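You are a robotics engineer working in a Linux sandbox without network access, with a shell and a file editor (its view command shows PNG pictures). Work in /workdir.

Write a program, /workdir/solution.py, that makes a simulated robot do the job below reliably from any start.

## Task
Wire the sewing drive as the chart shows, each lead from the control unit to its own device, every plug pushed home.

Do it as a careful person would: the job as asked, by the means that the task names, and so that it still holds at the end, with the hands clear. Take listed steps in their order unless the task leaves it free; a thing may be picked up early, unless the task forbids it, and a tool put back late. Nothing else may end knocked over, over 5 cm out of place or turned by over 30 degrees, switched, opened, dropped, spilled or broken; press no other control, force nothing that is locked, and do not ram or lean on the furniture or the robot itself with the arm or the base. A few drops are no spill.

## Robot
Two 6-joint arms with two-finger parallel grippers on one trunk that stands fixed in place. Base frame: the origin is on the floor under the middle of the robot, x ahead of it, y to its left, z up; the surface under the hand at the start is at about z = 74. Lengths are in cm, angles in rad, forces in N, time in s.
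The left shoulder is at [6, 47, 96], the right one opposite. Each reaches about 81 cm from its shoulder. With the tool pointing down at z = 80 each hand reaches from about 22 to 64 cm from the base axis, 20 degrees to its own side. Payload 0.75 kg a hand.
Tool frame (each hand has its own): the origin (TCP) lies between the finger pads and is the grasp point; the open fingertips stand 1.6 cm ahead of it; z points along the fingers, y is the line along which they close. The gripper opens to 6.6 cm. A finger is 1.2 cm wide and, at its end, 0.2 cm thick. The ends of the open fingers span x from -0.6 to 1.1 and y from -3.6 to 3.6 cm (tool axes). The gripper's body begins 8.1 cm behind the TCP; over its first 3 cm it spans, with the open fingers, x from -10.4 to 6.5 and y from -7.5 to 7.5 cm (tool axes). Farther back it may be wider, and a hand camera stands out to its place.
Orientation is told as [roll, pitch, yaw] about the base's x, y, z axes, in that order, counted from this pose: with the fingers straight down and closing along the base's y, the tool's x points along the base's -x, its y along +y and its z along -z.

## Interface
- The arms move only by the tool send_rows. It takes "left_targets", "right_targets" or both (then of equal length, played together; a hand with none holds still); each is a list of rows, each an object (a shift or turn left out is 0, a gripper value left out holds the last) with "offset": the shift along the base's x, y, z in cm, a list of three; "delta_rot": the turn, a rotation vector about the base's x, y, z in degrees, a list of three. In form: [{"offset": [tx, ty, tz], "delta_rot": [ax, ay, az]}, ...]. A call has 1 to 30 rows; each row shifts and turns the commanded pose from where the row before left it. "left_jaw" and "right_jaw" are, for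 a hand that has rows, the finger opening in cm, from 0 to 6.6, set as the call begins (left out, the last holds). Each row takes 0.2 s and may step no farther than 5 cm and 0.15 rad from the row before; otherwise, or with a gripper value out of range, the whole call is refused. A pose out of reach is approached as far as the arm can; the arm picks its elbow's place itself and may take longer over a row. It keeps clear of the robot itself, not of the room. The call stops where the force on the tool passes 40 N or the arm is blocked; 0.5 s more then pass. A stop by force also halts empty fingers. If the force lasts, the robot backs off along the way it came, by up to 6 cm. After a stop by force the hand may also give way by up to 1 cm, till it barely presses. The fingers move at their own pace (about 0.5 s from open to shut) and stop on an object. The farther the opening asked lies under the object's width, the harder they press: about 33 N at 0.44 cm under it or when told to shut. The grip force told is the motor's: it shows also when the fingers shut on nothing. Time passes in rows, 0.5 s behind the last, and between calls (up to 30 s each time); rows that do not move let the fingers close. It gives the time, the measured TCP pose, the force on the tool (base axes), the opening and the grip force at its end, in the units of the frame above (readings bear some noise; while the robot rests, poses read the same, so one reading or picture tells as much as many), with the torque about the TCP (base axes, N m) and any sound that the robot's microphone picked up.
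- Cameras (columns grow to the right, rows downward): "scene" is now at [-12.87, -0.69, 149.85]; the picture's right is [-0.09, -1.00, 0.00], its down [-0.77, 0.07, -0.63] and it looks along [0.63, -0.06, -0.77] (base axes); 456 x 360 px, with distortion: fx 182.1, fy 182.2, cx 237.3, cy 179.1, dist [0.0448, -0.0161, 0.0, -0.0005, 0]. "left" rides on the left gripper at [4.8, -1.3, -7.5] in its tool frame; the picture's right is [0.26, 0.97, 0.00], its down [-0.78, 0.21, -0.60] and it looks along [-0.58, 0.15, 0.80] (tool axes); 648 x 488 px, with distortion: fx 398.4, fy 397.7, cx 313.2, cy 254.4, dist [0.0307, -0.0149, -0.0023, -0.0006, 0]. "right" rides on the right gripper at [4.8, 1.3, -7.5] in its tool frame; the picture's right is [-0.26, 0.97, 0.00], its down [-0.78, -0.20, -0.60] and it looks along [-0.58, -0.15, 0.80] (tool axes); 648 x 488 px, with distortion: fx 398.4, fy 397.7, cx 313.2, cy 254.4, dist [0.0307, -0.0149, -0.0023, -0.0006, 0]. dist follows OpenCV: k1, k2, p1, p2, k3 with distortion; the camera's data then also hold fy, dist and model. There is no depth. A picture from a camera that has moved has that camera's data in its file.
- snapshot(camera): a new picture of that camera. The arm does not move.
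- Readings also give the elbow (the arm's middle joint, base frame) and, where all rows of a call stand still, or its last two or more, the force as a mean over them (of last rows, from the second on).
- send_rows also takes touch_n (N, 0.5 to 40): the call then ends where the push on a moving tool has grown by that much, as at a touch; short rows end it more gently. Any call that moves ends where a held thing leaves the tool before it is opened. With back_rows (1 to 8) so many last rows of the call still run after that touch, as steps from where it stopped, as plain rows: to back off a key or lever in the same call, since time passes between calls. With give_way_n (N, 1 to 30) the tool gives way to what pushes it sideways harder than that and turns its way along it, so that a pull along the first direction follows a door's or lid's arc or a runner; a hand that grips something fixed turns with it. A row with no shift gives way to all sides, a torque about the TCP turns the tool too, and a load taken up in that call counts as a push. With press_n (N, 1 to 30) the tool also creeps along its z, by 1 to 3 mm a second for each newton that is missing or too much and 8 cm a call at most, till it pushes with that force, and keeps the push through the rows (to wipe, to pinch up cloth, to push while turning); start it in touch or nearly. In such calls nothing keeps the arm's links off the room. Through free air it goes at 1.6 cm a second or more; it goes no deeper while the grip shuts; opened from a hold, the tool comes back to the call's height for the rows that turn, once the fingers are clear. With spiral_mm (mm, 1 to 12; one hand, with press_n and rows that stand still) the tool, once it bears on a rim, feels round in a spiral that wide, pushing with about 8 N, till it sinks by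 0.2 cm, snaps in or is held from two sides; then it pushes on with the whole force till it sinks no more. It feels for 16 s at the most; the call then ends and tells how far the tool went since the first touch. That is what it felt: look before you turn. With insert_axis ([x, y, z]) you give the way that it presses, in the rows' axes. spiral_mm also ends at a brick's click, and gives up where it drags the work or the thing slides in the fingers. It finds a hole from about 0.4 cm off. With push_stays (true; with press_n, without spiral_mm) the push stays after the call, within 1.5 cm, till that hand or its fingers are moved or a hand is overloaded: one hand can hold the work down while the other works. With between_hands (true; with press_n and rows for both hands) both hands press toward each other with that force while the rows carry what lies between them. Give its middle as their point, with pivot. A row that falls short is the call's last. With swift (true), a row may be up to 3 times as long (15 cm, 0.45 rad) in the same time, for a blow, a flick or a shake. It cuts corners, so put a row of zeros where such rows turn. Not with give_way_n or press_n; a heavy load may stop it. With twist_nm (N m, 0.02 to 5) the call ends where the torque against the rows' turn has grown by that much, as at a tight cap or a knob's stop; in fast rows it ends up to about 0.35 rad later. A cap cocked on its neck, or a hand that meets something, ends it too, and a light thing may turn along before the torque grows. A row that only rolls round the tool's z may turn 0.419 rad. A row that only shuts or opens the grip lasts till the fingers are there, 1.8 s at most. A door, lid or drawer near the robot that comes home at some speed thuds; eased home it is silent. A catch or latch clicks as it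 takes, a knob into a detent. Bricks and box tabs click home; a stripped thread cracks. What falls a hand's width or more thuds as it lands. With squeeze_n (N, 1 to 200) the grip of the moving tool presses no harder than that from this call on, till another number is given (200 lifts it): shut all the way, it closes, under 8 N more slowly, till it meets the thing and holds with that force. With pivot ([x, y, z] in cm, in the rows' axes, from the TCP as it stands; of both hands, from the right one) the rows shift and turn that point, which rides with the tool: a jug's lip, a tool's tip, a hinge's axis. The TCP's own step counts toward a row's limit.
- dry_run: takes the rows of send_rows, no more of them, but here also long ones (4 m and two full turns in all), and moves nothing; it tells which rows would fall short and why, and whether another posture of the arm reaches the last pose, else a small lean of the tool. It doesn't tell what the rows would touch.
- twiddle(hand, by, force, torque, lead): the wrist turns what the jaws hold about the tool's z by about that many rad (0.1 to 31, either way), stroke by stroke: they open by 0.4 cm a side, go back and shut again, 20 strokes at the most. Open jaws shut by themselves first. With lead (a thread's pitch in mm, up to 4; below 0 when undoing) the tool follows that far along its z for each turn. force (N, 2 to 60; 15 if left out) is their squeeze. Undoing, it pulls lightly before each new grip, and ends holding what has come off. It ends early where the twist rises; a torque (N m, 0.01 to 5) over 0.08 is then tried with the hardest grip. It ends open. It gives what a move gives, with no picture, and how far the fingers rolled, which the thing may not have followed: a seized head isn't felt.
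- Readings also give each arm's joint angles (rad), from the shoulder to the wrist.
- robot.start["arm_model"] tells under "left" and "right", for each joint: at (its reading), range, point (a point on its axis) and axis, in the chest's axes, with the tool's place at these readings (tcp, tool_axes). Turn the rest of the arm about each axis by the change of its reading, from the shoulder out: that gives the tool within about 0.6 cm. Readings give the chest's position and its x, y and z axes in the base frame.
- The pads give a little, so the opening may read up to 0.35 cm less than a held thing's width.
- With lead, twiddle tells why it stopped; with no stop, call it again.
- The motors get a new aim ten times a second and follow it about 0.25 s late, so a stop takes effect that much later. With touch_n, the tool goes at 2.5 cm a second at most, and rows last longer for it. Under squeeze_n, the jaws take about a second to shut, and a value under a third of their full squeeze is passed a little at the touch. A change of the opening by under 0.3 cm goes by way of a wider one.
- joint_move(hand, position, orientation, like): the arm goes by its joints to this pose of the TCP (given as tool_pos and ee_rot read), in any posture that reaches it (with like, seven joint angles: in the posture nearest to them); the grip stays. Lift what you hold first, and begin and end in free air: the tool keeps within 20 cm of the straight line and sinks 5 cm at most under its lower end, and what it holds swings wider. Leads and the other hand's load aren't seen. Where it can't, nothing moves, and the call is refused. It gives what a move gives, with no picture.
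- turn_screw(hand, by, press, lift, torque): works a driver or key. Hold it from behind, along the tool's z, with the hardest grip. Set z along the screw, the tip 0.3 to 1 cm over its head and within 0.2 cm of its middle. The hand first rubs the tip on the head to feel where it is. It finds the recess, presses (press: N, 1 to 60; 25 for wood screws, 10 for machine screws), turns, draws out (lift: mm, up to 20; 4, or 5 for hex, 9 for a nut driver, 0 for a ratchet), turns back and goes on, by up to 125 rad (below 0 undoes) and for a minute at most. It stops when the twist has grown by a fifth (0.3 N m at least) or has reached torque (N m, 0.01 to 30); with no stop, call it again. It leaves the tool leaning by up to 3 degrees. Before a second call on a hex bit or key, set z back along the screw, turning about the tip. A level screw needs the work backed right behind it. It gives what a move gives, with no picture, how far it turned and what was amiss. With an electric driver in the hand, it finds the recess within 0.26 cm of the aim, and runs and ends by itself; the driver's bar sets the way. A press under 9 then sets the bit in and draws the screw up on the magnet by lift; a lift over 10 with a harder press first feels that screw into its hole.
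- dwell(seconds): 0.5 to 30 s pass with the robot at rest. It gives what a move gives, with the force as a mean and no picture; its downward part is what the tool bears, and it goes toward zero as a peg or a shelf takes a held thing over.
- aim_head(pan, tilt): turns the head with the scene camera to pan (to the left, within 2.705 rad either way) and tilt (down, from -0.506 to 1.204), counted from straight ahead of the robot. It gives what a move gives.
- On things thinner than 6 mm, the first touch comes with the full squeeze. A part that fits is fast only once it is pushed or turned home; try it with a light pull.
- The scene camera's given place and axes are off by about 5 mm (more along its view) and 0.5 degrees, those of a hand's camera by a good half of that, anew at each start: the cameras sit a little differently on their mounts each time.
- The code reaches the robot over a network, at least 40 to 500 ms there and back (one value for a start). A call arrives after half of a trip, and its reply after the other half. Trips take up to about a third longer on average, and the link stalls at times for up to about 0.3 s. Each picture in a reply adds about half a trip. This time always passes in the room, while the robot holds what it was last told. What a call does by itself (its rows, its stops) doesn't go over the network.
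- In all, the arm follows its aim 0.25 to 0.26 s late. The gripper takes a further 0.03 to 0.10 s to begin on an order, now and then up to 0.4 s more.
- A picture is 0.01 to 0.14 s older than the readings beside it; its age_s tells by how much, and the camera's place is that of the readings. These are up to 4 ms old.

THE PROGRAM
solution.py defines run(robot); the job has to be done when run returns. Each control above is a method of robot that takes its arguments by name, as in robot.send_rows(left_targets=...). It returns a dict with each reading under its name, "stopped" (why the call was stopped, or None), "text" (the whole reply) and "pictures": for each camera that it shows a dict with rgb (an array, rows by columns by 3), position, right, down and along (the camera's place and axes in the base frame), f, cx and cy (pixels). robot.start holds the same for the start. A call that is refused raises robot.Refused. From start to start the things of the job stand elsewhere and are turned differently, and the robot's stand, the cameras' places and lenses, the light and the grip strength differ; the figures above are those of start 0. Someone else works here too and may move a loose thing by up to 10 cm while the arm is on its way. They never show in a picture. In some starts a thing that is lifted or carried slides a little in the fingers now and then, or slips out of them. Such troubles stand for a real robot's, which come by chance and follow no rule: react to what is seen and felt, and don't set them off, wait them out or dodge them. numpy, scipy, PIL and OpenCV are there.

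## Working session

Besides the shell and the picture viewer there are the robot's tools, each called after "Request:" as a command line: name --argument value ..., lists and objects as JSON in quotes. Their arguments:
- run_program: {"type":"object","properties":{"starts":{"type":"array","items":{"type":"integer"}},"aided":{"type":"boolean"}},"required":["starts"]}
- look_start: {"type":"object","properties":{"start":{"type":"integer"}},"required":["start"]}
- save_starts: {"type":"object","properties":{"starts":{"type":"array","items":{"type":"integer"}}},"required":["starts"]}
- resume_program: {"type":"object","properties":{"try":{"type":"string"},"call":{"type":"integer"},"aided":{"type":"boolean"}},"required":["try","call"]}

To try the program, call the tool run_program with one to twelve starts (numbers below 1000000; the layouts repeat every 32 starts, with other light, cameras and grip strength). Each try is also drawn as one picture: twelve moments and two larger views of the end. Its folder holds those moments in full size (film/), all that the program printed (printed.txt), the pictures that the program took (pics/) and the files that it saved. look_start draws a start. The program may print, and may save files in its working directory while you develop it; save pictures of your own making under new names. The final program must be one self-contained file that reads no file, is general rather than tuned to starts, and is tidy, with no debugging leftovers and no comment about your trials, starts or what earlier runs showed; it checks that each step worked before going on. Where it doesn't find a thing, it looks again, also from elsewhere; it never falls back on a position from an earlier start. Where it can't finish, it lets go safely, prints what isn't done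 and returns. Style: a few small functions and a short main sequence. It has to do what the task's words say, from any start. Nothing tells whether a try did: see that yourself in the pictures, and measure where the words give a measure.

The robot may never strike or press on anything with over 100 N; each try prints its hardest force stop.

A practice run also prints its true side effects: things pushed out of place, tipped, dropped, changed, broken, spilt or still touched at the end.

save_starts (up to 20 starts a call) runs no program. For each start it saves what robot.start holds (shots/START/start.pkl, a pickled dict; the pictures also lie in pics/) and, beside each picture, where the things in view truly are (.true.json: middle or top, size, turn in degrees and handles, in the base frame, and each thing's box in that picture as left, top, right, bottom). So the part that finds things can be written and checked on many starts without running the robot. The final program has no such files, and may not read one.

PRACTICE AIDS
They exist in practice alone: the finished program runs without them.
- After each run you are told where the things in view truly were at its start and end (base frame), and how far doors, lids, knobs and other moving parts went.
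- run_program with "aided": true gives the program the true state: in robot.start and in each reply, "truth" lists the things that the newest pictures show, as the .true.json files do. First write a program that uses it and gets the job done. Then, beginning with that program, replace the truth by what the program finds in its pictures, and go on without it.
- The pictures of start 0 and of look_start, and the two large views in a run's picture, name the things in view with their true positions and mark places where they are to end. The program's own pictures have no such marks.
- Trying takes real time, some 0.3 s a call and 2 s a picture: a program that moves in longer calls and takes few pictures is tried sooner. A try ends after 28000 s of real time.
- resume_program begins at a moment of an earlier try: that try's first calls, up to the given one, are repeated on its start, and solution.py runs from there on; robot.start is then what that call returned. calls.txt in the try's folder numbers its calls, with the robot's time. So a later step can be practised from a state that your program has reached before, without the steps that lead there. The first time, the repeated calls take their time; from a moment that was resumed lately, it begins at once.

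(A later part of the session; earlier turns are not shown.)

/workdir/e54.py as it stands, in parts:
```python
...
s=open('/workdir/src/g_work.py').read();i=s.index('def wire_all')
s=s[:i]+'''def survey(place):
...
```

View /workdir/v/a.png

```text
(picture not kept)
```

```bash
cd /workdir && cat src/f_plan.py
```

```text
# ---------------------------------------------------------------- choosing what to do

# A grasp pinches a plug that far along it, the hand slanting toward the plug's boot by slant and leaning round its
# axis by lean; hold is the tool's pose in the plug's level frame. An edgewise grasp is on a plug that lies on its
# narrow side. A plain grasp serves for plugging in; crossed tells of a cable over the plug ahead of the fingers.
Grasp = namedtuple("Grasp", "cost arm plug along slant backward hold lean edgewise opening plain crossed")
# A job takes a plug to a socket or to a spot on the table. With a landing, the whole lead is first hoisted clear of
# the others, and its other plug is laid down there. With a relay, the plug is handed to the other arm on the way.
Job = namedtuple("Job", "cost grasp socket spot landing relay", defaults=[None] * 5)
# The other arm's grasp, and the plug's pose as it takes it.
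Relay = namedtuple("Relay", "grasp meeting")
NO_JOB = Job(np.inf)
PITCHES = np.radians([-30, -15, 0, 10, 20, 28, 35, 40])
ROLLS = np.radians([0, -12, 12, -22, 22, -32, 32])
ALONGS = {-0.1: 0.0, -0.55: 0.3, 0.35: 0.8, -0.95: 1.0, 0.9: 1.5, -2.35: 3.0, 3.0: 3.0}   # with their costs
GIVING, TAKING = 0.9, -0.8   # where along a plug the two hands of a relay hold it
FINGER_GAP = 0.55
THIN = 0.35   # half the width of a plug's boot or tip
CABLE_LENGTH = 42.0
HANG = 47.0   # a lead that hangs from this height clears the table, but for its plug's tip
TOW, TRAIL = 8.0, 24.0   # how far its other plug is towed when it is laid down, and how far behind the hand
DETOUR = 7.0   # the cost of putting a plug down on the way
HOPELESS = 25.0
NO_LOAD = np.zeros((0, 3))


def clearance(tool, opening, leads, load=NO_LOAD):
    """The least distance of the hand and its load from what stands on the bench and from plugs that are home."""
    finger = FINGER_POINTS + opening / 2 * Y
    body = apply(tool, HAND)
    points = np.r_[body, apply(tool, np.r_[finger, finger * [1, -1, 1], load])]
    seated = [((-3.6, y - lead.shape.half_width, SOCKET_Z - 0.7), (0, y + lead.shape.half_width, SOCKET_Z + 0.7))
              for lead in leads.values() for y in lead.home]
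    boxes = np.array(FIXTURES + seated, float)
    boxes = boxes[((boxes[:, 0] < points.max(0) + 2) & (boxes[:, 1] > points.min(0) - 2)).all(1)]
    near = points[points[:, 0] > -6, None]
    outside = np.maximum(np.maximum(boxes[:, 0] - near, near - boxes[:, 1]), 0)
    return min(np.sqrt((outside ** 2).sum(-1).min(initial=4.0)), body[:, 2].min() - 1.2, points[:, 2].min() + 0.4)


def pinch(along, pitch, backward, reach):
    """The tool's pose in a level plug's frame, its fingers ending just short of that far under the plug's axis."""
    height = 0.17 + 1.65 * np.cos(pitch) + 0.62 * abs(np.sin(pitch)) - reach
    ahead = along + height * np.tan(pitch) * (1 if backward else -1)
    return tool_pose((ahead, 0, height), np.pi * backward, pitch)


def leaning(lean):
    return pose(axes=turn(lean * X))


def drawn_back(tools, distance):
    return tools @ pose(-distance * Z)


def ways_to_lean(shape, frame, askew, on_body):
    """Ways to lean the hand, with their costs, for a plug that is rolled askew from resting on a face.

    The closing fingers square up a body that is a little askew. Next to the drive, the hand may lean away from it.
    """
    lean = np.clip(askew - np.clip(askew, -0.2, 0.2), -0.45, 0.45)
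    aways = np.sign(frame[0, 1]) * np.array([0, 0.22, 0.44] if frame[0, 3] > -7 else [0])
    return [(lean + away, 6 * abs(away) + 3 * abs(lean)) for away in aways
            if shape.round or not on_body or abs(lean + away - askew) < 0.35]


def cable_cost(cables, frame, shape, along, inner):
    """The cost of the cables round a grasp, and whether one crosses the plug ahead of the fingers."""
    pads = (along - 0.85, along + 0.85)
    crossed = covered(cables, frame, (along, BODY_END + shape.tip + 0.5), (0, shape.half_width + 0.5)) > 0.4
    hooked = covered(np.float32(cables > 1), frame, (-BODY_END - 2, pads[1]), (0, shape.half_width + 1)) > 0.5
    under_pads = covered(cables, frame, pads, (inner + 0.15, inner + FINGER_GAP + 0.5))
    return 6 * under_pads + 4 * covered(cables, frame, pads, (0, inner)) + 2 * crossed + 3 * hooked, crossed


def ways_to_grasp(arm, plug, table, failed):
    """Grasps on the body, the boot or the tip."""
    shape, frame, (cables, others) = table.leads[plug.colour].shape, upright(plug.pose), table.crowd(plug)
    roll = roll_of(plug.pose, shape)
    edgewise = abs(roll) > np.pi / 4
    askew = roll - edgewise * np.sign(roll) * np.pi / 2
    half_width, half_height = (shape.half_height, shape.half_width) if edgewise else shape[:2]
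    tried = [g for g in failed if g.plug.colour == plug.colour and apart(g.plug.pose, plug.pose) < 2.5]
    for along in [a for a in ALONGS if a < BODY_END + shape.tip - 1]:
        inner = THIN if abs(along) > BODY_END else half_width
        hindrance, crossed = cable_cost(cables, frame, shape, along, inner)
        for lean, cost in ways_to_lean(shape, frame, askew, abs(along) < BODY_END):
            reach = axis_height(shape, roll) - (inner + FINGER_GAP + 0.1) * abs(np.sin(lean))
            cost += ALONGS[along] + hindrance + 6 * ramp(plug.score, 0.7, 0.45)
            for pitch, backward in product(PITCHES, (False, True)) if reach > 0.3 else ():
                hold = pinch(along, pitch, backward, min(reach, half_height))
                slant = tilt_of(plug.pose) + (-pitch if backward else pitch)
                room, overhang = arm.room(frame @ leaning(lean) @ hold), -2.2 * np.sin(slant)
                if room > 0.02 and (along > -BODY_END or overhang < 0.1):
                    fingers = (along - 0.8 + min(overhang, 0), along + 0.8 + max(overhang, 0))
                    extra = 12 * covered(others, frame, fingers, (inner + 0.15, inner + FINGER_GAP + 0.5))
                    extra += 4 * ramp(room, 0.3, 0) + 1.5 * abs(pitch - 0.4)
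                    extra += sum(1 + 2 * (g.along == along) + (g.slant == slant) + (g.arm is arm) for g in tried)
                    plain = not (backward or edgewise) and reach > 0.45 and 0 <= slant < 0.75 and -1 < along < 0.5
                    yield Grasp(cost + extra, arm, plug, along, slant, backward, hold, lean, edgewise,
                                2 * (inner + FINGER_GAP), plain, crossed)


def way_into(arm, lead, y, hold, leads, margin, rolls=ROLLS):
    """The cost of seating a plug that is held like this, and its roll in the socket; None if it can't be done."""
    ways, opening = [], 2 * lead.shape.half_width + 0.6
    for roll in rolls if lead.shape.round else [0]:
        tool = home_pose(y, roll) @ hold
        approach = [shifted(tool, (x, 0, z)) for x, z in product((0, -lead.shape.tip - 4.5), (0, 3))]
        room = arm.room(np.array(approach)).min()
        if room > margin - 0.1:
            ways.append((4 * ramp(room, 0.45, 0) + abs(roll), roll))
    stretch = lead.shape.tip * ramp(np.linalg.norm((apply(arm.base(), arm.shoulder) - y * Y)[:2]), 58, 72)
    for cost, roll in sorted(ways):
        tool = home_pose(y, roll) @ hold
        if min(clearance(shifted(tool, up * Z), opening, leads) for up in (0, 3)) > 0.1 + margin:
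            return cost + stretch, roll
    return None


def true_hold(hold, lying):
    """A hold in the frame of the plug itself, which may have lain tilted."""
    return pose(axes=turn(-tilt_of(lying) * Y)) @ hold


def way_down(spots, grasp):
    """The tool's poses for letting a plug go at these spots, the way it lay before."""
    return spots @ pose((0.3 + 0.3 * grasp.edgewise + 2 * abs(tilt_of(grasp.plug.pose))) * Z) @ grasp.hold


def way_to_hoist(arm, shape, hold, edgewise, start, landing):
    """Three poses of the tool: the held lead hangs over start, then beyond the landing, then its other plug lies there.

    The held plug points upward as far as can be, since a cable keeps a sharp bend. A flat plug comes to lie flat if
    the held one's broad way lies across the landing.
    """
    facing = heading(landing) + np.pi / 2 * edgewise
    yaws = [facing + np.pi, facing] + ([0, 0.5, -0.5, 1, -1] if shape.round else [])
    places = np.array([start, apply(landing, (BODY_END + shape.tip + TOW) * X), apply(landing, -TRAIL * X)])
    places[:, 2] = HANG + shape.tip, HANG + shape.tip, 27
    leans = np.array([[tool_pose((0, 0, 0), yaw, pitch) for pitch in np.radians(range(20, 96, 15))] for yaw in yaws])
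    tools = np.array([pose(place) @ leans for place in places]) @ pose(-apply(inverse(hold), -5 * X))
    upward = np.minimum(tools[..., 2, :3] @ hold[0, :3], [[[1]], [[1]], [[0.5]]])
    merit = 10 * np.minimum(arm.room(tools), 0.25) + upward
    best = merit.max(2).min(0).argmax()
    return tools[range(3), best, merit[:, best].argmax(1)]


def giving_pose(meetings, taker, hold):
    """The pose of the tool that holds a plug edgewise while the taker's fingers go onto its narrow sides."""
    return meetings @ leaning(taker.side * np.pi / 2) @ hold


def landings_around(x, y, shape, margin):
    """Where a lead's other plug can be laid down, this far from the table's edge, while the held one goes to x, y.

    With them come their costs for lying so near that much of the cable is slack.
    """
    spots = np.array([pose((px, py, shape.half_height), turn((np.arctan2(py - y, px - x) + askew) * Z))
                      for px, py, askew in product((-19, -17, -14.5, -12, -10), range(-48, 49, 2), (0, 0.5, -0.5))
                      if 12 < np.hypot(px - x, py - y) < 34])
    ahead, behind_ = (spots[:, 0, 3] + length * spots[:, 0, 0] for length in (BODY_END + shape.tip + TOW, -TRAIL))
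    spots = spots[(np.maximum(ahead, behind_) < -5) & (ahead > TABLE_EDGE_X + margin) & (behind_ > TABLE_EDGE_X + 2)]
    return spots, 4 * ramp(np.linalg.norm(spots[:, :2, 3] - (x, y), axis=1), 20, 12)


def winding(arm, plugs, backward, y):
    """In turns, the wrist's angle at these plugs less the angle through which a cable from socket y curves to them.

    Where a move changes this, it twists the cable, which then coils up or rolls its plug over.
    """
    away = plugs[..., :3, 3] - apply(arm.base(), arm.shoulder)
    waist, yaw = np.arctan2(away[..., 1], away[..., 0]), heading(plugs)
    curve = np.pi + 1.5 * np.arctan2(y - plugs[..., 1, 3], -plugs[..., 0, 3])
    return (waist + wrap(yaw + np.pi * backward - waist) - curve - wrap(yaw - curve)) / (2 * np.pi)


def burial(lead, spots):
    """The harm in finishing a lead while another's plug lies at each of these spots, and so within its loop."""
    half, x, y = np.ptp(lead.sockets) / 2, spots[..., 0, 3], spots[..., 1, 3]
    depth = np.sqrt(2 * (CABLE_LENGTH / np.pi) ** 2 - half ** 2)
    within = ramp(np.hypot(np.minimum(x + 4, 0) / depth, (y - np.mean(lead.sockets)) / (half + 1)), 1.3, 0.9)
    return within * (2 + 6 * ramp(x, -12, -5))


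class Planner:
    """Finds the cheapest next job. Leads are wired one after the other, so that each lies over the earlier ones."""

    def __init__(self, arms, table):
        self.arms, self.table, self.leads = arms, table, table.leads
        self.failed, self.known = [], {}
        self.in_hand = None   # the lead that was moved last, and so lies on top
        self.loops = {}   # the leads whose loops are to be kept free, each with a weight

    def begun(self):
        return [lead for lead in self.leads.values() if len(lead.home) == 1]

    def next_job(self):
        """A job for a plug on the table. Costs after the grasp count little, since they are due in any order."""
        self.known, best, least = {}, NO_JOB, np.inf
        for lead, delay in sorted(self.delays().items(), key=lambda item: item[1]):
            job = self.job_for(lead) if delay < least else NO_JOB
            if job is not NO_JOB and delay + 0.7 * job.grasp.cost + 0.3 * job.cost < least:
                best, least = job, delay + 0.7 * job.grasp.cost + 0.3 * job.cost
        return best if best is NO_JOB or self.begun() else self.clearing_job(self.leads[best.grasp.plug.colour]) or best

    def waiting(self):
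        return [lead for lead in self.leads.values() if not lead.home]

    def harm(self, lead, other):
        return sum(burial(lead, plug.pose) for plug in self.table.loose(other))

    def clearing_job(self, lead):
        """A job that takes another lead out of the loop that this one will make; None if none is worth its cost."""
        harms = {other: self.harm(lead, other) for other in self.waiting() if other is not lead and other.setbacks < 2}
        for other in sorted(harms, key=harms.get, reverse=True):
            best = Job(22 + 2 * harms[other])
            self.loops = {a: 3 if a is lead else 1 for a in self.waiting() if a is not other}
            for plug in self.table.loose(other) if harms[other] > 1.5 else ():
                best = self.staging_job(self.grasps(plug), best)
            self.loops = {}
            if best.grasp:
                return best
        return None

    def job_for(self, lead):
        """Straight into a socket, or else by way of the other hand or of a better spot."""
        best, choices = NO_JOB, [self.grasps(plug) for plug in self.table.loose(lead)]
        for grasps in choices:
            best = self.direct_job(grasps, lead.empty_sockets(), not lead.home, best)
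        for grasps in choices:
            best = self.staging_job(grasps, self.relay_job(grasps, best) if lead.home or lead is self.in_hand else best)
        return best

    def grasps_in_socket(self, plug):
        self.known = {}
        return [g for g in self.grasps(plug) if g.plain and not g.lean and self.fits(g)]

    def job_for_ajar(self, plug, y):
        job = self.direct_job(self.grasps_in_socket(plug), [y], False, NO_JOB)
        return job._replace(cost=job.cost + 2 * self.leads[plug.colour].setbacks)

    def job_afresh(self, lead, y):
        """Pulls a lead's plug out of socket y, to hoist the lead by it."""
        grasps = self.grasps_in_socket(Plug(lead.colour, home_pose(y), 1.0))
        return self.staging_job(grasps, self.direct_job(grasps, lead.sockets, True, NO_JOB))

    def delays(self):
        """The leads that may be taken next, each with the cost of doing so."""
        if self.begun():
            return dict.fromkeys(self.begun(), 0)
        leads = self.waiting()
        harm = {pair: self.harm(*pair) for pair in permutations(leads, 2)}
        orders = {order: sum(harm[pair] for pair in combinations(order, 2)) for order in permutations(leads)}
        least = {lead: min(cost for order, cost in orders.items() if order[0] is lead) for lead in leads}
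        return {lead: least[lead] + 8 * (lead is not self.in_hand) + lead.setbacks for lead in leads}

    def grasps(self, plug):
        grasps = [g for arm in self.arms for g in ways_to_grasp(arm, plug, self.table, self.failed)]
        return sorted(grasps, key=lambda g: g.cost)

    def other(self, arm):
        return self.arms[arm is self.arms[0]]

    def fits(self, grasp):
        tool = upright(grasp.plug.pose) @ leaning(grasp.lean) @ grasp.hold
        return clearance(tool, grasp.opening, self.leads) > (0.35 if grasp.plain else 0.2)

    def socket_cost(self, arm, lead, y, along, slant):
        """The cost of seating a plug with this grasp; it is higher where a slightly different hold would not do."""
        def way(ahead, steeper, margin):
            hold = pinch(along + ahead, slant - steeper, False, lead.shape.half_height)
            return way_into(arm, lead, y, hold, self.leads, margin)

        key = (arm, y, along, slant)
            planned = way(0, 0, 0.15)
            self.known[key] = planned[0] + 1.5 * (not (way(0.35, 0.05, 0) and way(0, -0.07, 0))) if planned else np.inf

    def entry_cost(self, arm, lead, sockets, slant, hoist):
        """The least cost of seating a plug that is grasped at this slant in one of these sockets."""
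        cost = min(self.socket_cost(arm, lead, y, a, slant) + ALONGS[a] for y, a in product(sockets, (-0.1, -0.55)))
        if hoist and cost < HOPELESS:
            return min(self.socket_cost(arm, lead, y, -0.55, slant) + self.landing_on_the_way(arm, lead, y)[0]
                       for y in sockets)
        return cost

    def onward_cost(self, lead, spots, sockets, hoist):
        """The cost of taking a plug from each of these spots, where it may lie askew, to one of these sockets."""
        spots = np.array([spots @ pose(axes=turn(askew * Z)) for askew in (0, 0.5, -0.5)])
        costs = np.full(spots.shape[:-2], HOPELESS)
        for arm, pitch in product(self.arms, PITCHES[2:]):
            entry = self.entry_cost(arm, lead, sockets, pitch, hoist)
            if entry < HOPELESS:
                room = arm.room(spots @ pinch(-0.1, pitch, False, lead.shape.half_height))
                taking = 4 * ramp(room, 0.35, 0.05) + 1.5 * abs(pitch - 0.4) + HOPELESS * (room < 0.05)
                costs = np.minimum(costs, entry + taking)
        return np.average(costs, axis=0, weights=(3, 1, 1))

    def crowd_cost(self, spots, shape, but, scatter):
        """What lies under and next to a plug that comes down at each of these spots, give or take the scatter."""
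        crowd = np.maximum(*self.table.crowd(but))
        crowd = cv2.GaussianBlur(crowd, (0, 0), sigmaX=1.6 * scatter / CELL, sigmaY=scatter / CELL)
        under = covered(crowd, spots, (-2.2, 2 + shape.tip), (0.2, 1), 0.4)
        beside = covered(crowd, spots, (-1.8, 1.8), (1, 2.6), 0.4)
        buried = sum(weight * burial(lead, spots) for lead, weight in self.loops.items())
        return (under + beside) * (1.5 if shape.round else 2.0) + buried

    def best_landing(self, arm, lead, spots, costs, edgewise):
        """The cheapest of these landings that the arm can serve, with its cost; those already used cost more."""
        shape, best = lead.shape, (np.inf, None)
        costs = costs + self.crowd_cost(spots, shape, lead, 1.6) + 0.2 * np.maximum(np.abs(spots[:, 0, 3] + 14) - 3, 0)
        costs += sum(3 * ramp(np.linalg.norm(spots[:, :3, 3] - old[:3, 3], axis=1), 10, 4) for old in lead.landings)
        hold = pinch(-0.1, 0.4, False, shape.half_height)
        for cost, spot in zip(np.sort(costs), spots[np.argsort(costs)]):
            if cost < best[0]:
                room = arm.room(way_to_hoist(arm, shape, hold, edgewise, spot[:3, 3], spot)).min()
                if room > 0.05 and cost + 3 * ramp(room, 0.25, 0.05) < best[0]:
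                    best = (cost + 3 * ramp(room, 0.25, 0.05), spot)
        return best

    def landing_on_the_way(self, arm, lead, y):
        """The cost and the landing for a lead on the way to socket y; best on the side of its other socket."""
        if (arm, y) not in self.known:
            (spots, costs), other = landings_around(-9, y, lead.shape, 7.5), sum(lead.sockets) - y
            costs += np.minimum(self.onward_cost(lead, spots, [other], False), DETOUR + (2 if lead.shape.round else 6))
            costs += 3 * ((spots[:, 1, 3] - y) * (other - y) < 0)
            self.known[arm, y] = self.best_landing(arm, lead, spots, costs, False)
        return self.known[arm, y]

    def landing_behind(self, grasp, spot):
        """The cost and the landing for a lead whose held plug is put down at this spot; best with a straight cable."""
        lead = self.leads[grasp.plug.colour]
        spots, costs = landings_around(*spot[:2, 3], lead.shape, 10)
        bend = ramp(spots[:, :3, 0] @ spot[:3, 0], -1, 1) ** 2 * (2 if lead.shape.round else 8)
        return self.best_landing(grasp.arm, lead, spots, 2 * costs + bend, grasp.edgewise)

    def direct_job(self, grasps, sockets, hoist, best):
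        for g, y in product(grasps, sockets):
            lead, landing = self.leads[g.plug.colour], None
            if g.cost < best.cost and g.plain:
                cost = g.cost + self.socket_cost(g.arm, lead, y, g.along, g.slant)
                if hoist and cost < best.cost:
                    extra, landing = self.landing_on_the_way(g.arm, lead, y)
                    cost += extra
                if cost < best.cost and self.fits(g):
                    best = Job(cost, g, y, landing=landing)
        return best

    def spots_for(self, plug, ys, hoist):
        """Level poses on the table, and what each costs as a stop on this plug's way to a socket."""
        lead = self.leads[plug.colour]
        spots = np.array([pose((x, y, lead.shape.half_height), turn(yaw * Z))
                          for x, y, yaw in product(np.arange(-18, -8, 1.5), ys, np.arange(12) * np.pi / 6)])
        cost = self.onward_cost(lead, spots, lead.empty_sockets(), not lead.home)
        cost += self.crowd_cost(spots, lead.shape, lead if hoist else plug, 0.4)
        cost += 4 * ramp(spots[:, 0, 3] - 8 * spots[:, 0, 0] - TABLE_EDGE_X, 7, 2)   # its cable may swing it outward
        if abs(roll_of(plug.pose, lead.shape)) > np.pi / 4:
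            cost += self.giving_cost(lead, spots)
        if not hoist:
            cost += self.slack_cost(plug, spots)
        return spots, cost + 0.03 * np.linalg.norm(spots[:, :3, 3] - plug.pose[:3, 3], axis=1)

    def giving_cost(self, lead, spots):
        """How awkward each of these spots is for the hand that is to pass an edgewise plug on."""
        givers = [self.other(arm) for arm, y in product(self.arms, lead.empty_sockets()) if self.taking(arm, lead, y)]
        holds = [pinch(GIVING, pitch, pitch > 0, 1) for pitch in (-0.35, 0.35, 0.6)]
        room = np.max([arm.room(spots @ hold) for arm, hold in product(givers or self.arms, holds)], 0)
        return 8 * ramp(room, 0.35, 0.05)

    def slack_cost(self, plug, spots):
        """For a cable that is nearly taut, or that has to bend back, with its plug at each of these spots."""
        lead = self.leads[plug.colour]
        ends = [p.pose for p in self.table.loose(lead) if p is not plug]
        ends += [shifted(home_pose(y), -5 * X) for y in lead.home] + [plug.pose @ pose(-15 * X)]
        cable = spots[:, :3, 3] - ends[0][:3, 3]
        slack = CABLE_LENGTH - np.linalg.norm(cable, axis=1)
        taut = np.maximum(5 - slack, 0) + len(lead.home) * 0.06 * np.maximum(18 - slack, 0) ** 2
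        return taut + 1.5 * (1 - (spots[:, :3, 0] * unit(cable)).sum(1))

    def twist_cost(self, grasp, spots):
        """For the turns that a begun lead is twisted by at each of these spots, and after going on from there."""
        lead = self.leads[grasp.plug.colour]
        if not lead.home:
            return 0
        (first,), (y,) = lead.home, lead.empty_sockets()
        arm = min(self.arms, key=lambda arm: min(self.socket_cost(arm, lead, y, -0.55, pitch) for pitch in PITCHES[2:]))
        before, there = [winding(grasp.arm, T, grasp.backward, first) for T in (grasp.plug.pose, spots)]
        onward = winding(arm, home_pose(y), False, first) - winding(arm, spots, False, first)
        return 2.5 * (np.abs(there - before) + np.abs(there - before + onward))

    def best_spot(self, grasp, spots, costs, limit):
        """The cheapest spot under the limit at which a plug can be let go, with its cost."""
        tools = way_down(spots, grasp)
        costs = costs + self.twist_cost(grasp, spots) + 2 * HOPELESS * ramp(grasp.arm.room(tools), 0.15, 0.0)
        for k in np.argsort(costs)[:80]:
            if costs[k] < limit and clearance(tools[k], 3, self.leads) > 0.35:
                return costs[k], spots[k]
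        return np.inf, None

    def taking(self, arm, lead, y):
        """The slants, with their costs, at which an arm can take a plug from the other hand to socket y."""
        costs = {slant: self.socket_cost(arm, lead, y, TAKING, slant) for slant in PITCHES[3:]}
        return {slant: cost for slant, cost in costs.items() if cost < HOPELESS}

    def best_meeting(self, given, taken):
        """The cost and the plug's pose for handing it from the one grasp to the other."""
        giver, taker, lead = given.arm, taken.arm, self.leads[given.plug.colour]
        ways = product((-19, -15), range(-15, 16, 5), np.arange(-1.2, 1.3, 0.4), (0.5, 0.8, 1.05))
        meetings = np.array([pose((x, giver.base()[1, 3] + y, 11), turn(yaw * Z) @ turn(-taker.side * lean * X))
                             for x, y, yaw, lean in ways])
        tools = [(giver, giving_pose(meetings, taker, true_hold(given.hold, given.plug.pose))),
                 (taker, meetings @ taken.hold)]
        room = np.min([arm.room(drawn_back(T, back)) for (arm, T), back in product(tools, (0, 9))], 0)
        costs = 4 * ramp(room, 0.5, 0.1) + HOPELESS * (room < 0.1) + 0.5 * np.abs(heading(meetings))
        for y in lead.home:
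            costs += np.maximum(np.linalg.norm(meetings[:, :3, 3] - (-4, y, SOCKET_Z), axis=1) - 25, 0)
        for k in np.argsort(costs)[:20]:
            if min(clearance(T[k], 3, self.leads) for _, T in tools) > 1.9:
                return costs[k], meetings[k]
        return np.inf, None

    def relay_job(self, grasps, best):
        """A job that hands a plug which lies on its narrow side to the other arm, and has that plug it in."""
        for g in [g for g in grasps if g.edgewise and g.along == GIVING and g.slant < -0.1]:
            taker, lead = self.other(g.arm), self.leads[g.plug.colour]
            ways = [(g.cost + DETOUR + cost + 8 * ramp(slant - g.slant, 1.0, 0.5), y, slant)
                    for y in lead.empty_sockets()
                    for slant, cost in self.taking(taker, lead, y).items() if slant - g.slant > 0.55]
            if ways and min(ways)[0] < best.cost and self.fits(g):
                cost, y, slant = min(ways)
                taken = Grasp(0, taker, g.plug._replace(pose=upright(g.plug.pose)), TAKING, slant, False,
                              pinch(TAKING, slant, False, lead.shape.half_height + 0.15), 0, False,
                              2 * (lead.shape.half_width + FINGER_GAP), True, False)
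                extra, meeting = self.best_meeting(g, taken)
                if cost + extra < best.cost:
                    best = Job(cost + extra, g, y, relay=Relay(taken, meeting))
        return best

    def staging_job(self, grasps, best):
        """A job that takes a plug to where the other arm or another grasp can go on with it."""
        postures = {}
        for g in grasps:
            posture = g.arm, g.slant, g.backward, g.lean
            if g.cost + DETOUR < best.cost and posture not in postures and self.fits(g):
                postures[posture] = g
        if postures:
            plug, lead = grasps[0].plug, self.leads[grasps[0].plug.colour]
            spots, costs = self.spots_for(plug, self.arms[0].base()[1, 3] + np.arange(-24, 25, 2), not lead.home)
        for g in postures.values():
            # A hoist folds the cable under a backward grasp, and twists it if the plug ends up facing the landing.
            harm = 4 * g.backward + ramp(spots[:, 1, 0] * g.arm.side, 0.3, 0.9)
            harm *= 0 if lead.home else 1 if lead.shape.round else 2.5
            cost, spot = self.best_spot(g, spots, g.cost + costs + harm + DETOUR + 2 * lead.setbacks, best.cost)
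            extra, landing = (0, None) if lead.home or spot is None else self.landing_behind(g, spot)
            if cost + extra / 2 < best.cost:
                best = Job(cost + extra / 2, g, spot=spot, landing=landing)
        return best

    def refuge(self, grasp, held):
        """A spot near a held plug at which it can be let go."""
        ys = np.clip(held[1, 3], -38, 38) + np.arange(-10, 11, 2)
        spots, costs = self.spots_for(grasp.plug._replace(pose=held), ys, False)
        spot = self.best_spot(grasp, spots, costs, np.inf)[1]
        return spots[costs.argmin()] if spot is None else spot
```

```bash
cd /workdir && python - <<'E'
import cv2,glob,numpy as np
ims=[]
for n in (162,166,169,178):
    f=glob.glob('runs/042_start332/pics/%03d_*.png'%n)[0]
    im=cv2.imread(f)[::-1,::-1].copy();cv2.putText(im,str(n),(5,25),0,0.8,(255,255,255),2);ims.append(im)
for f in ('05_225s','06_321s'):
    im=cv2.imread('runs/042_start332/film/%s.png'%f);print(im.shape)
    h,w=im.shape[:2]
    im=cv2.resize(im[int(h*.25):int(h*.75),int(w*.35):int(w*.85)],(648,488),interpolation=cv2.INTER_CUBIC);ims.append(im)
cv2.imwrite('v/a.png',np.vstack([np.hstack(ims[:3]),np.hstack(ims[3:])]))
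E
cat src/e_table.py; sed -n 130,150p runs/042_start332/calls.txt
```

```text
(400, 640, 3)
(400, 640, 3)
# ---------------------------------------------------------------- what lies on the table

SEEN_CLOSELY = 1.0   # the score of a plug that was seen from right under the fingers


class Lead:
    """A lead, the sockets that it belongs in (by their y), and those in which its plugs are home."""

    def __init__(self, colour, circuit):
        self.colour, self.circuit, self.shape = colour, circuit, SHAPES[circuit.kind]
        self.sockets, self.home = (circuit.unit_y, circuit.device.y), set()
        self.setbacks = 0   # how often it was handled since one of its plugs last went home
        self.landings = []   # where its other plug was laid down after hoisting it

    def empty_sockets(self):
        return [y for y in self.sockets if y not in self.home]

    def place_name(self, y):
        return f"{self.circuit.name} socket of the " + ("control unit" if y == self.circuit.unit_y else "device")


def home_pose(y, roll=0.0):
    return pose((-BODY_END, y, SOCKET_Z), turn(roll * X))


def heading(plugs):
    return np.arctan2(plugs[..., 1, 0], plugs[..., 0, 0])


def upright(plug):
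    """The frame at a plug with its x along the plug and its z straight up."""
    return pose(plug[:3, 3], turn(heading(plug) * Z))


def roll_of(plug, shape):
    """How far a plug is rolled from lying flat, up to a quarter turn either way."""
    return 0.0 if shape.round else wrap(2 * np.arctan2(plug[2, 1], plug[2, 2])) / 2


def tilt_of(plug):
    """How far a plug that its cable props up points downward."""
    return -np.arcsin(plug[2, 0]) if abs(plug[2, 0]) > 0.1 else 0.0


def axis_height(shape, roll):
    return shape.half_width * abs(np.sin(roll)) + shape.half_height * abs(np.cos(roll))


def plug_in_socket(view, lead, y):
    """The plug that sticks in a socket, straight or else pulled askew; None if this picture shows none."""
    home, shape = home_pose(y), lead.shape
    if view.project(apply(home, shape.body))[1].mean() < 0.8:
        return None
    seen = fit_plug(view, lead.colour, shape, home, (1.0, 0.08, 0.08, 0.3 if shape.round else 0.05, 0.05, 0.05),
                    [(-out, 0, 0, 0, 0, 0) for out in np.arange(0, shape.tip, 0.6)])
    note('home fit', lead.colour, y, seen.score, gap(seen.pose, home) * [1, 1, 1, 57, 57, 57], truth_gap(seen))
    if seen.score > 0.3 and np.linalg.norm(gap(seen.pose, home)[1:3]) < 0.5:
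        return seen
    askew = [home @ pose(BODY_END * X, turn(np.array(tilt))) @ pose(-(BODY_END + 0.3) * X)
             for tilt in ((0, 0, 0.25), (0, 0, -0.25), (0, -0.25, 0), (0, 0.25, 0))]
    fits = [fit_plug(view, lead.colour, shape, T, (0.4, 0.2, 0.2, 0.1, 0.12, 0.12)) for T in askew]
    seen = max(fits, key=lambda fit: fit.score)
    note('askew fit', lead.colour, y, seen.score, gap(seen.pose, home) * [1, 1, 1, 57, 57, 57], truth_gap(seen))
    return seen if seen.score > 0.6 and seen.pose[2, 3] > SOCKET_Z - 0.7 else None


def whole(shape):
    """Corners of a plug's parts: its body, its boot and its tip."""
    return [shape.body, BOOT, rod((BODY_END, 0.35), (BODY_END + shape.tip, 0.35))]


def cells_of(points):
    return np.round((points[..., :2] - TABLE_CORNER) / CELL).astype(np.int32)[..., ::-1]


def covered(image, frames, along, across, step=CELL):
    """The marked area of a map in two strips, on either side of the x axis of a frame or of a stack of them."""
    xs, ys = np.arange(*along, step), np.arange(*across, step)
    xs, ys = [grid.ravel() for grid in np.meshgrid(xs, np.r_[ys, -ys])]
    points = np.swapaxes(frames[..., [0, 1, 3]] @ np.array([xs, ys, np.ones_like(xs)]), -1, -2)
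    values = View.sample(image, cells_of(points).reshape(-1, len(xs), 2))
    return values.sum(1).reshape(frames.shape[:-2]) * step ** 2


class Table:
    """The loose plugs and the cables on the table, as the newest pictures have them."""

    def __init__(self, leads):
        self.leads = leads
        self.cables = {colour: np.zeros(TABLE_GRID.shape[:2], bool) for colour in COLOURS}
        self.plugs = []
        self.disturb()

    def disturb(self):
        """From now on, nothing counts as freshly seen."""
        self.fresh, self.seen = [], np.zeros(TABLE_GRID.shape[:2], np.float32)

    def is_fresh(self, plug):
        return any(plug is p for p in self.fresh)

    def forget(self, plug):
        self.plugs = [p for p in self.plugs if p is not plug]

    def lose(self, lead):
        self.plugs = [p for p in self.plugs if p.colour != lead.colour]

    def trust(self, colour, lying):
        """Notes a plug's pose from a close look, which looks from above do not overrule while it stays there."""
        self.plugs.append(Plug(colour, lying, SEEN_CLOSELY))
        self.fresh.append(self.plugs[-1])

    def loose(self, lead):
        return [p for p in self.plugs if p.colour == lead.colour]

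    def shows_cable(self, lead, place):
        return (np.linalg.norm(TABLE_GRID[self.cables[lead.colour]][:, :2] - place, axis=1) < 10).sum() > 20

    def update(self, view):
        eye, camera = view.camera[:3, 3], inverse(view.camera)
        for lead in self.leads.values():
            for y in lead.home:
                view.hide(apply(camera @ home_pose(y), np.r_[lead.shape.body, BOOT]), 3)
        rays = eye - TABLE_GRID
        pixels, known = view.project(TABLE_GRID)
        known &= (TABLE_GRID[..., 0] < -0.4) & (np.hypot(rays[..., 0], rays[..., 1]) < 1.5 * rays[..., 2])
        shares = {colour: view.sample(view.shares[colour], pixels) for colour in COLOURS}
        shares["white"] *= ON_TABLE
        anything = np.max(list(shares.values()), axis=0)
        for colour, lead in self.leads.items():
            share = shares[colour]
            if lead.empty_sockets():
                found = detect_plugs(share, known & (anything < share + 0.5), colour, lead.shape, eye)
                found = [right_way_round(view, plug) for plug in found]
                self.merge(lead, found, known)
                for plug, part in product(found, (1.08 * lead.shape.body, BOOT)):
                    cv2.fillConvexPoly(share, cells_of(shadow(apply(plug.pose, part), eye)), 0)
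            self.cables[colour][known] = share[known] > 0.6
        for plug in self.plugs:   # a metal tip looks like white cable
            tip = rod((BODY_END, 0.6), (BODY_END + self.leads[plug.colour].shape.tip + 0.3, 0.6))
            cv2.fillConvexPoly(self.cables["white"].view(np.uint8), cells_of(shadow(apply(plug.pose, tip), eye)), 0)
        self.seen[known] = 1

    def merge(self, lead, found, known):
        """Takes a picture's plugs of one lead in place of those that it should have shown."""
        def in_sight(plug):
            columns, rows = cells_of(apply(plug.pose, 1.3 * lead.shape.body)).T
            return known[np.clip(rows, 0, len(known) - 1), np.clip(columns, 0, known.shape[1] - 1)].all()

        confirmed = [p for p in self.loose(lead) if any(apart(p.pose, f.pose) < 1.5 for f in found)
                     and (self.is_fresh(p) or p.score == SEEN_CLOSELY)]
        old = confirmed + [p for p in self.loose(lead) if not in_sight(p)]
        self.fresh += found + confirmed
        kept = []
        for plug in sorted(found + old, key=lambda p: -p.score - 0.25 * self.is_fresh(p)):
            if all(apart(plug.pose, p.pose) > 1.5 for p in kept):
                kept.append(plug)
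        self.lose(lead)
        self.plugs += kept[:len(lead.empty_sockets())]

    def crowd(self, but):
        """Maps of the cables and of the loose plugs, without this one plug or this whole lead.

        A finished lead counts more, since its loop stands above the table and can be pulled out.
        """
        cables = np.max([self.cables[c] * np.float32(1 if lead.empty_sockets() else 1.5)
                         for c, lead in self.leads.items() if lead is not but], axis=0)
        plugs = np.zeros_like(cables)
        for plug in self.plugs:
            lead = self.leads[plug.colour]
            for part in whole(lead.shape) if plug is not but and lead is not but else ():
                cv2.fillConvexPoly(plugs, cv2.convexHull(cells_of(apply(plug.pose, part))), 1)
        return cables, plugs


130 292.2 s send_rows
131 293.9 s send_rows
132 294.1 s snapshot
133 301.0 s send_rows
134 302.7 s send_rows
135 302.9 s snapshot
136 307.8 s send_rows
137 309.2 s send_rows
138 309.3 s snapshot
139 310.7 s send_rows
140 311.5 s send_rows
141 312.4 s send_rows
142 313.3 s send_rows
143 314.7 s send_rows
144 321.4 s send_rows
145 324.1 s send_rows
146 324.2 s snapshot
147 325.6 s send_rows
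148 326.9 s send_rows
149 327.1 s snapshot
150 328.1 s send_rows
```

View /workdir/v/a.png

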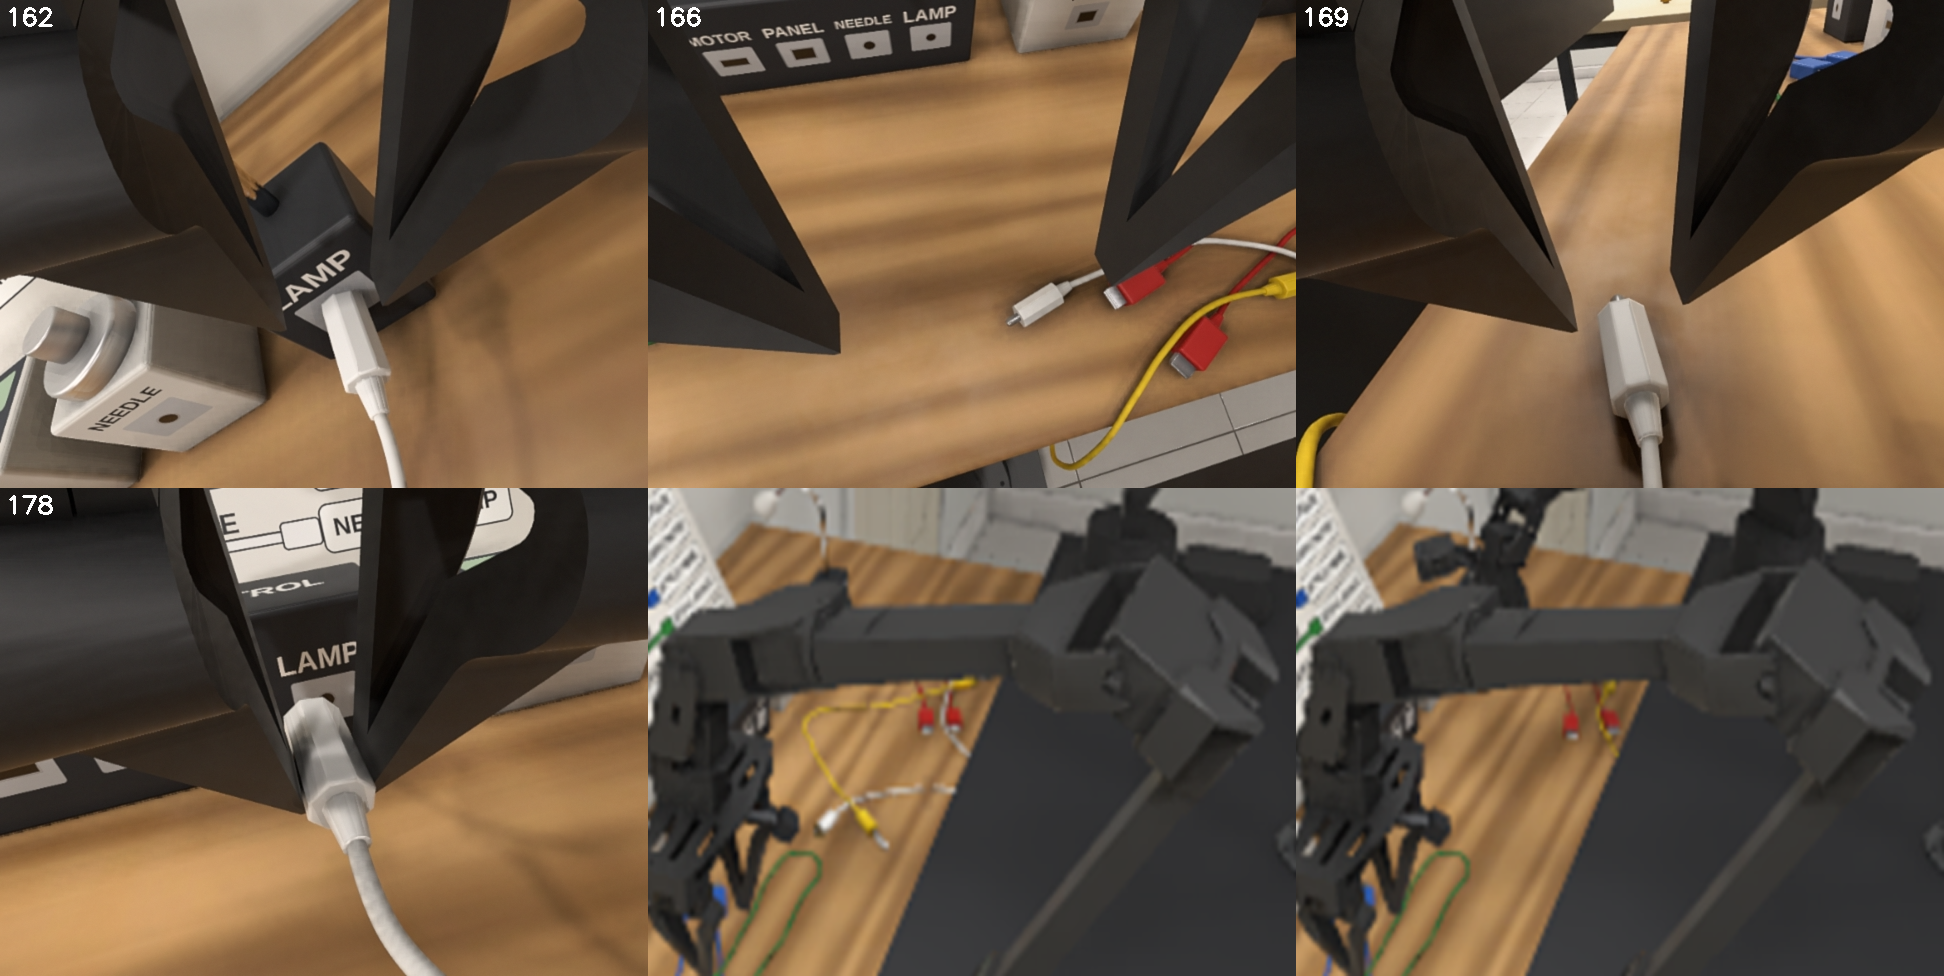

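```bash
cd /workdir && ls runs/042_start332/pics/*.png | sed 's/.*\///' | sed -n 36,90p | tr '\n' ' '; python - <<'E'
import cv2,glob,numpy as np
ims=[]
for f in ('07_401s','08_556s','09_774s'):
    im=cv2.imread('runs/042_start332/film/%s.png'%f)
    h,w=im.shape[:2]
    im=cv2.resize(im[int(h*.25):int(h*.75),int(w*.35):int(w*.85)],(648,488),interpolation=cv2.INTER_CUBIC);cv2.putText(im,f,(5,25),0,0.8,(255,255,255),2);ims.append(im)
cv2.imwrite('v/a.png',np.hstack(ims))
E
```

```text
203_right.png 207_left.png 209_left.png 212_left.png 231_left.png 235_left.png 265_left.png 267_left.png 272_right.png 281_right.png 284_right.png 313_right.png 317_left.png 319_left.png 322_left.png 346_right.png 350_left.png 354_right.png 370_right.png 374_right.png 393_right.png 395_right.png 398_right.png 402_left.png 406_right.png 414_right.png 418_right.png 438_right.png 440_right.png 442_right.png 445_right.png 461_right.png 464_right.png 486_right.png 488_right.png 493_left.png 503_left.png 506_left.png 527_left.png 530_right.png 532_right.png 534_right.png 537_right.png 540_left.png 542_left.png 544_left.png 546_left.png 548_left.png 550_left.png 553_right.png 555_right.png 557_right.png 
```

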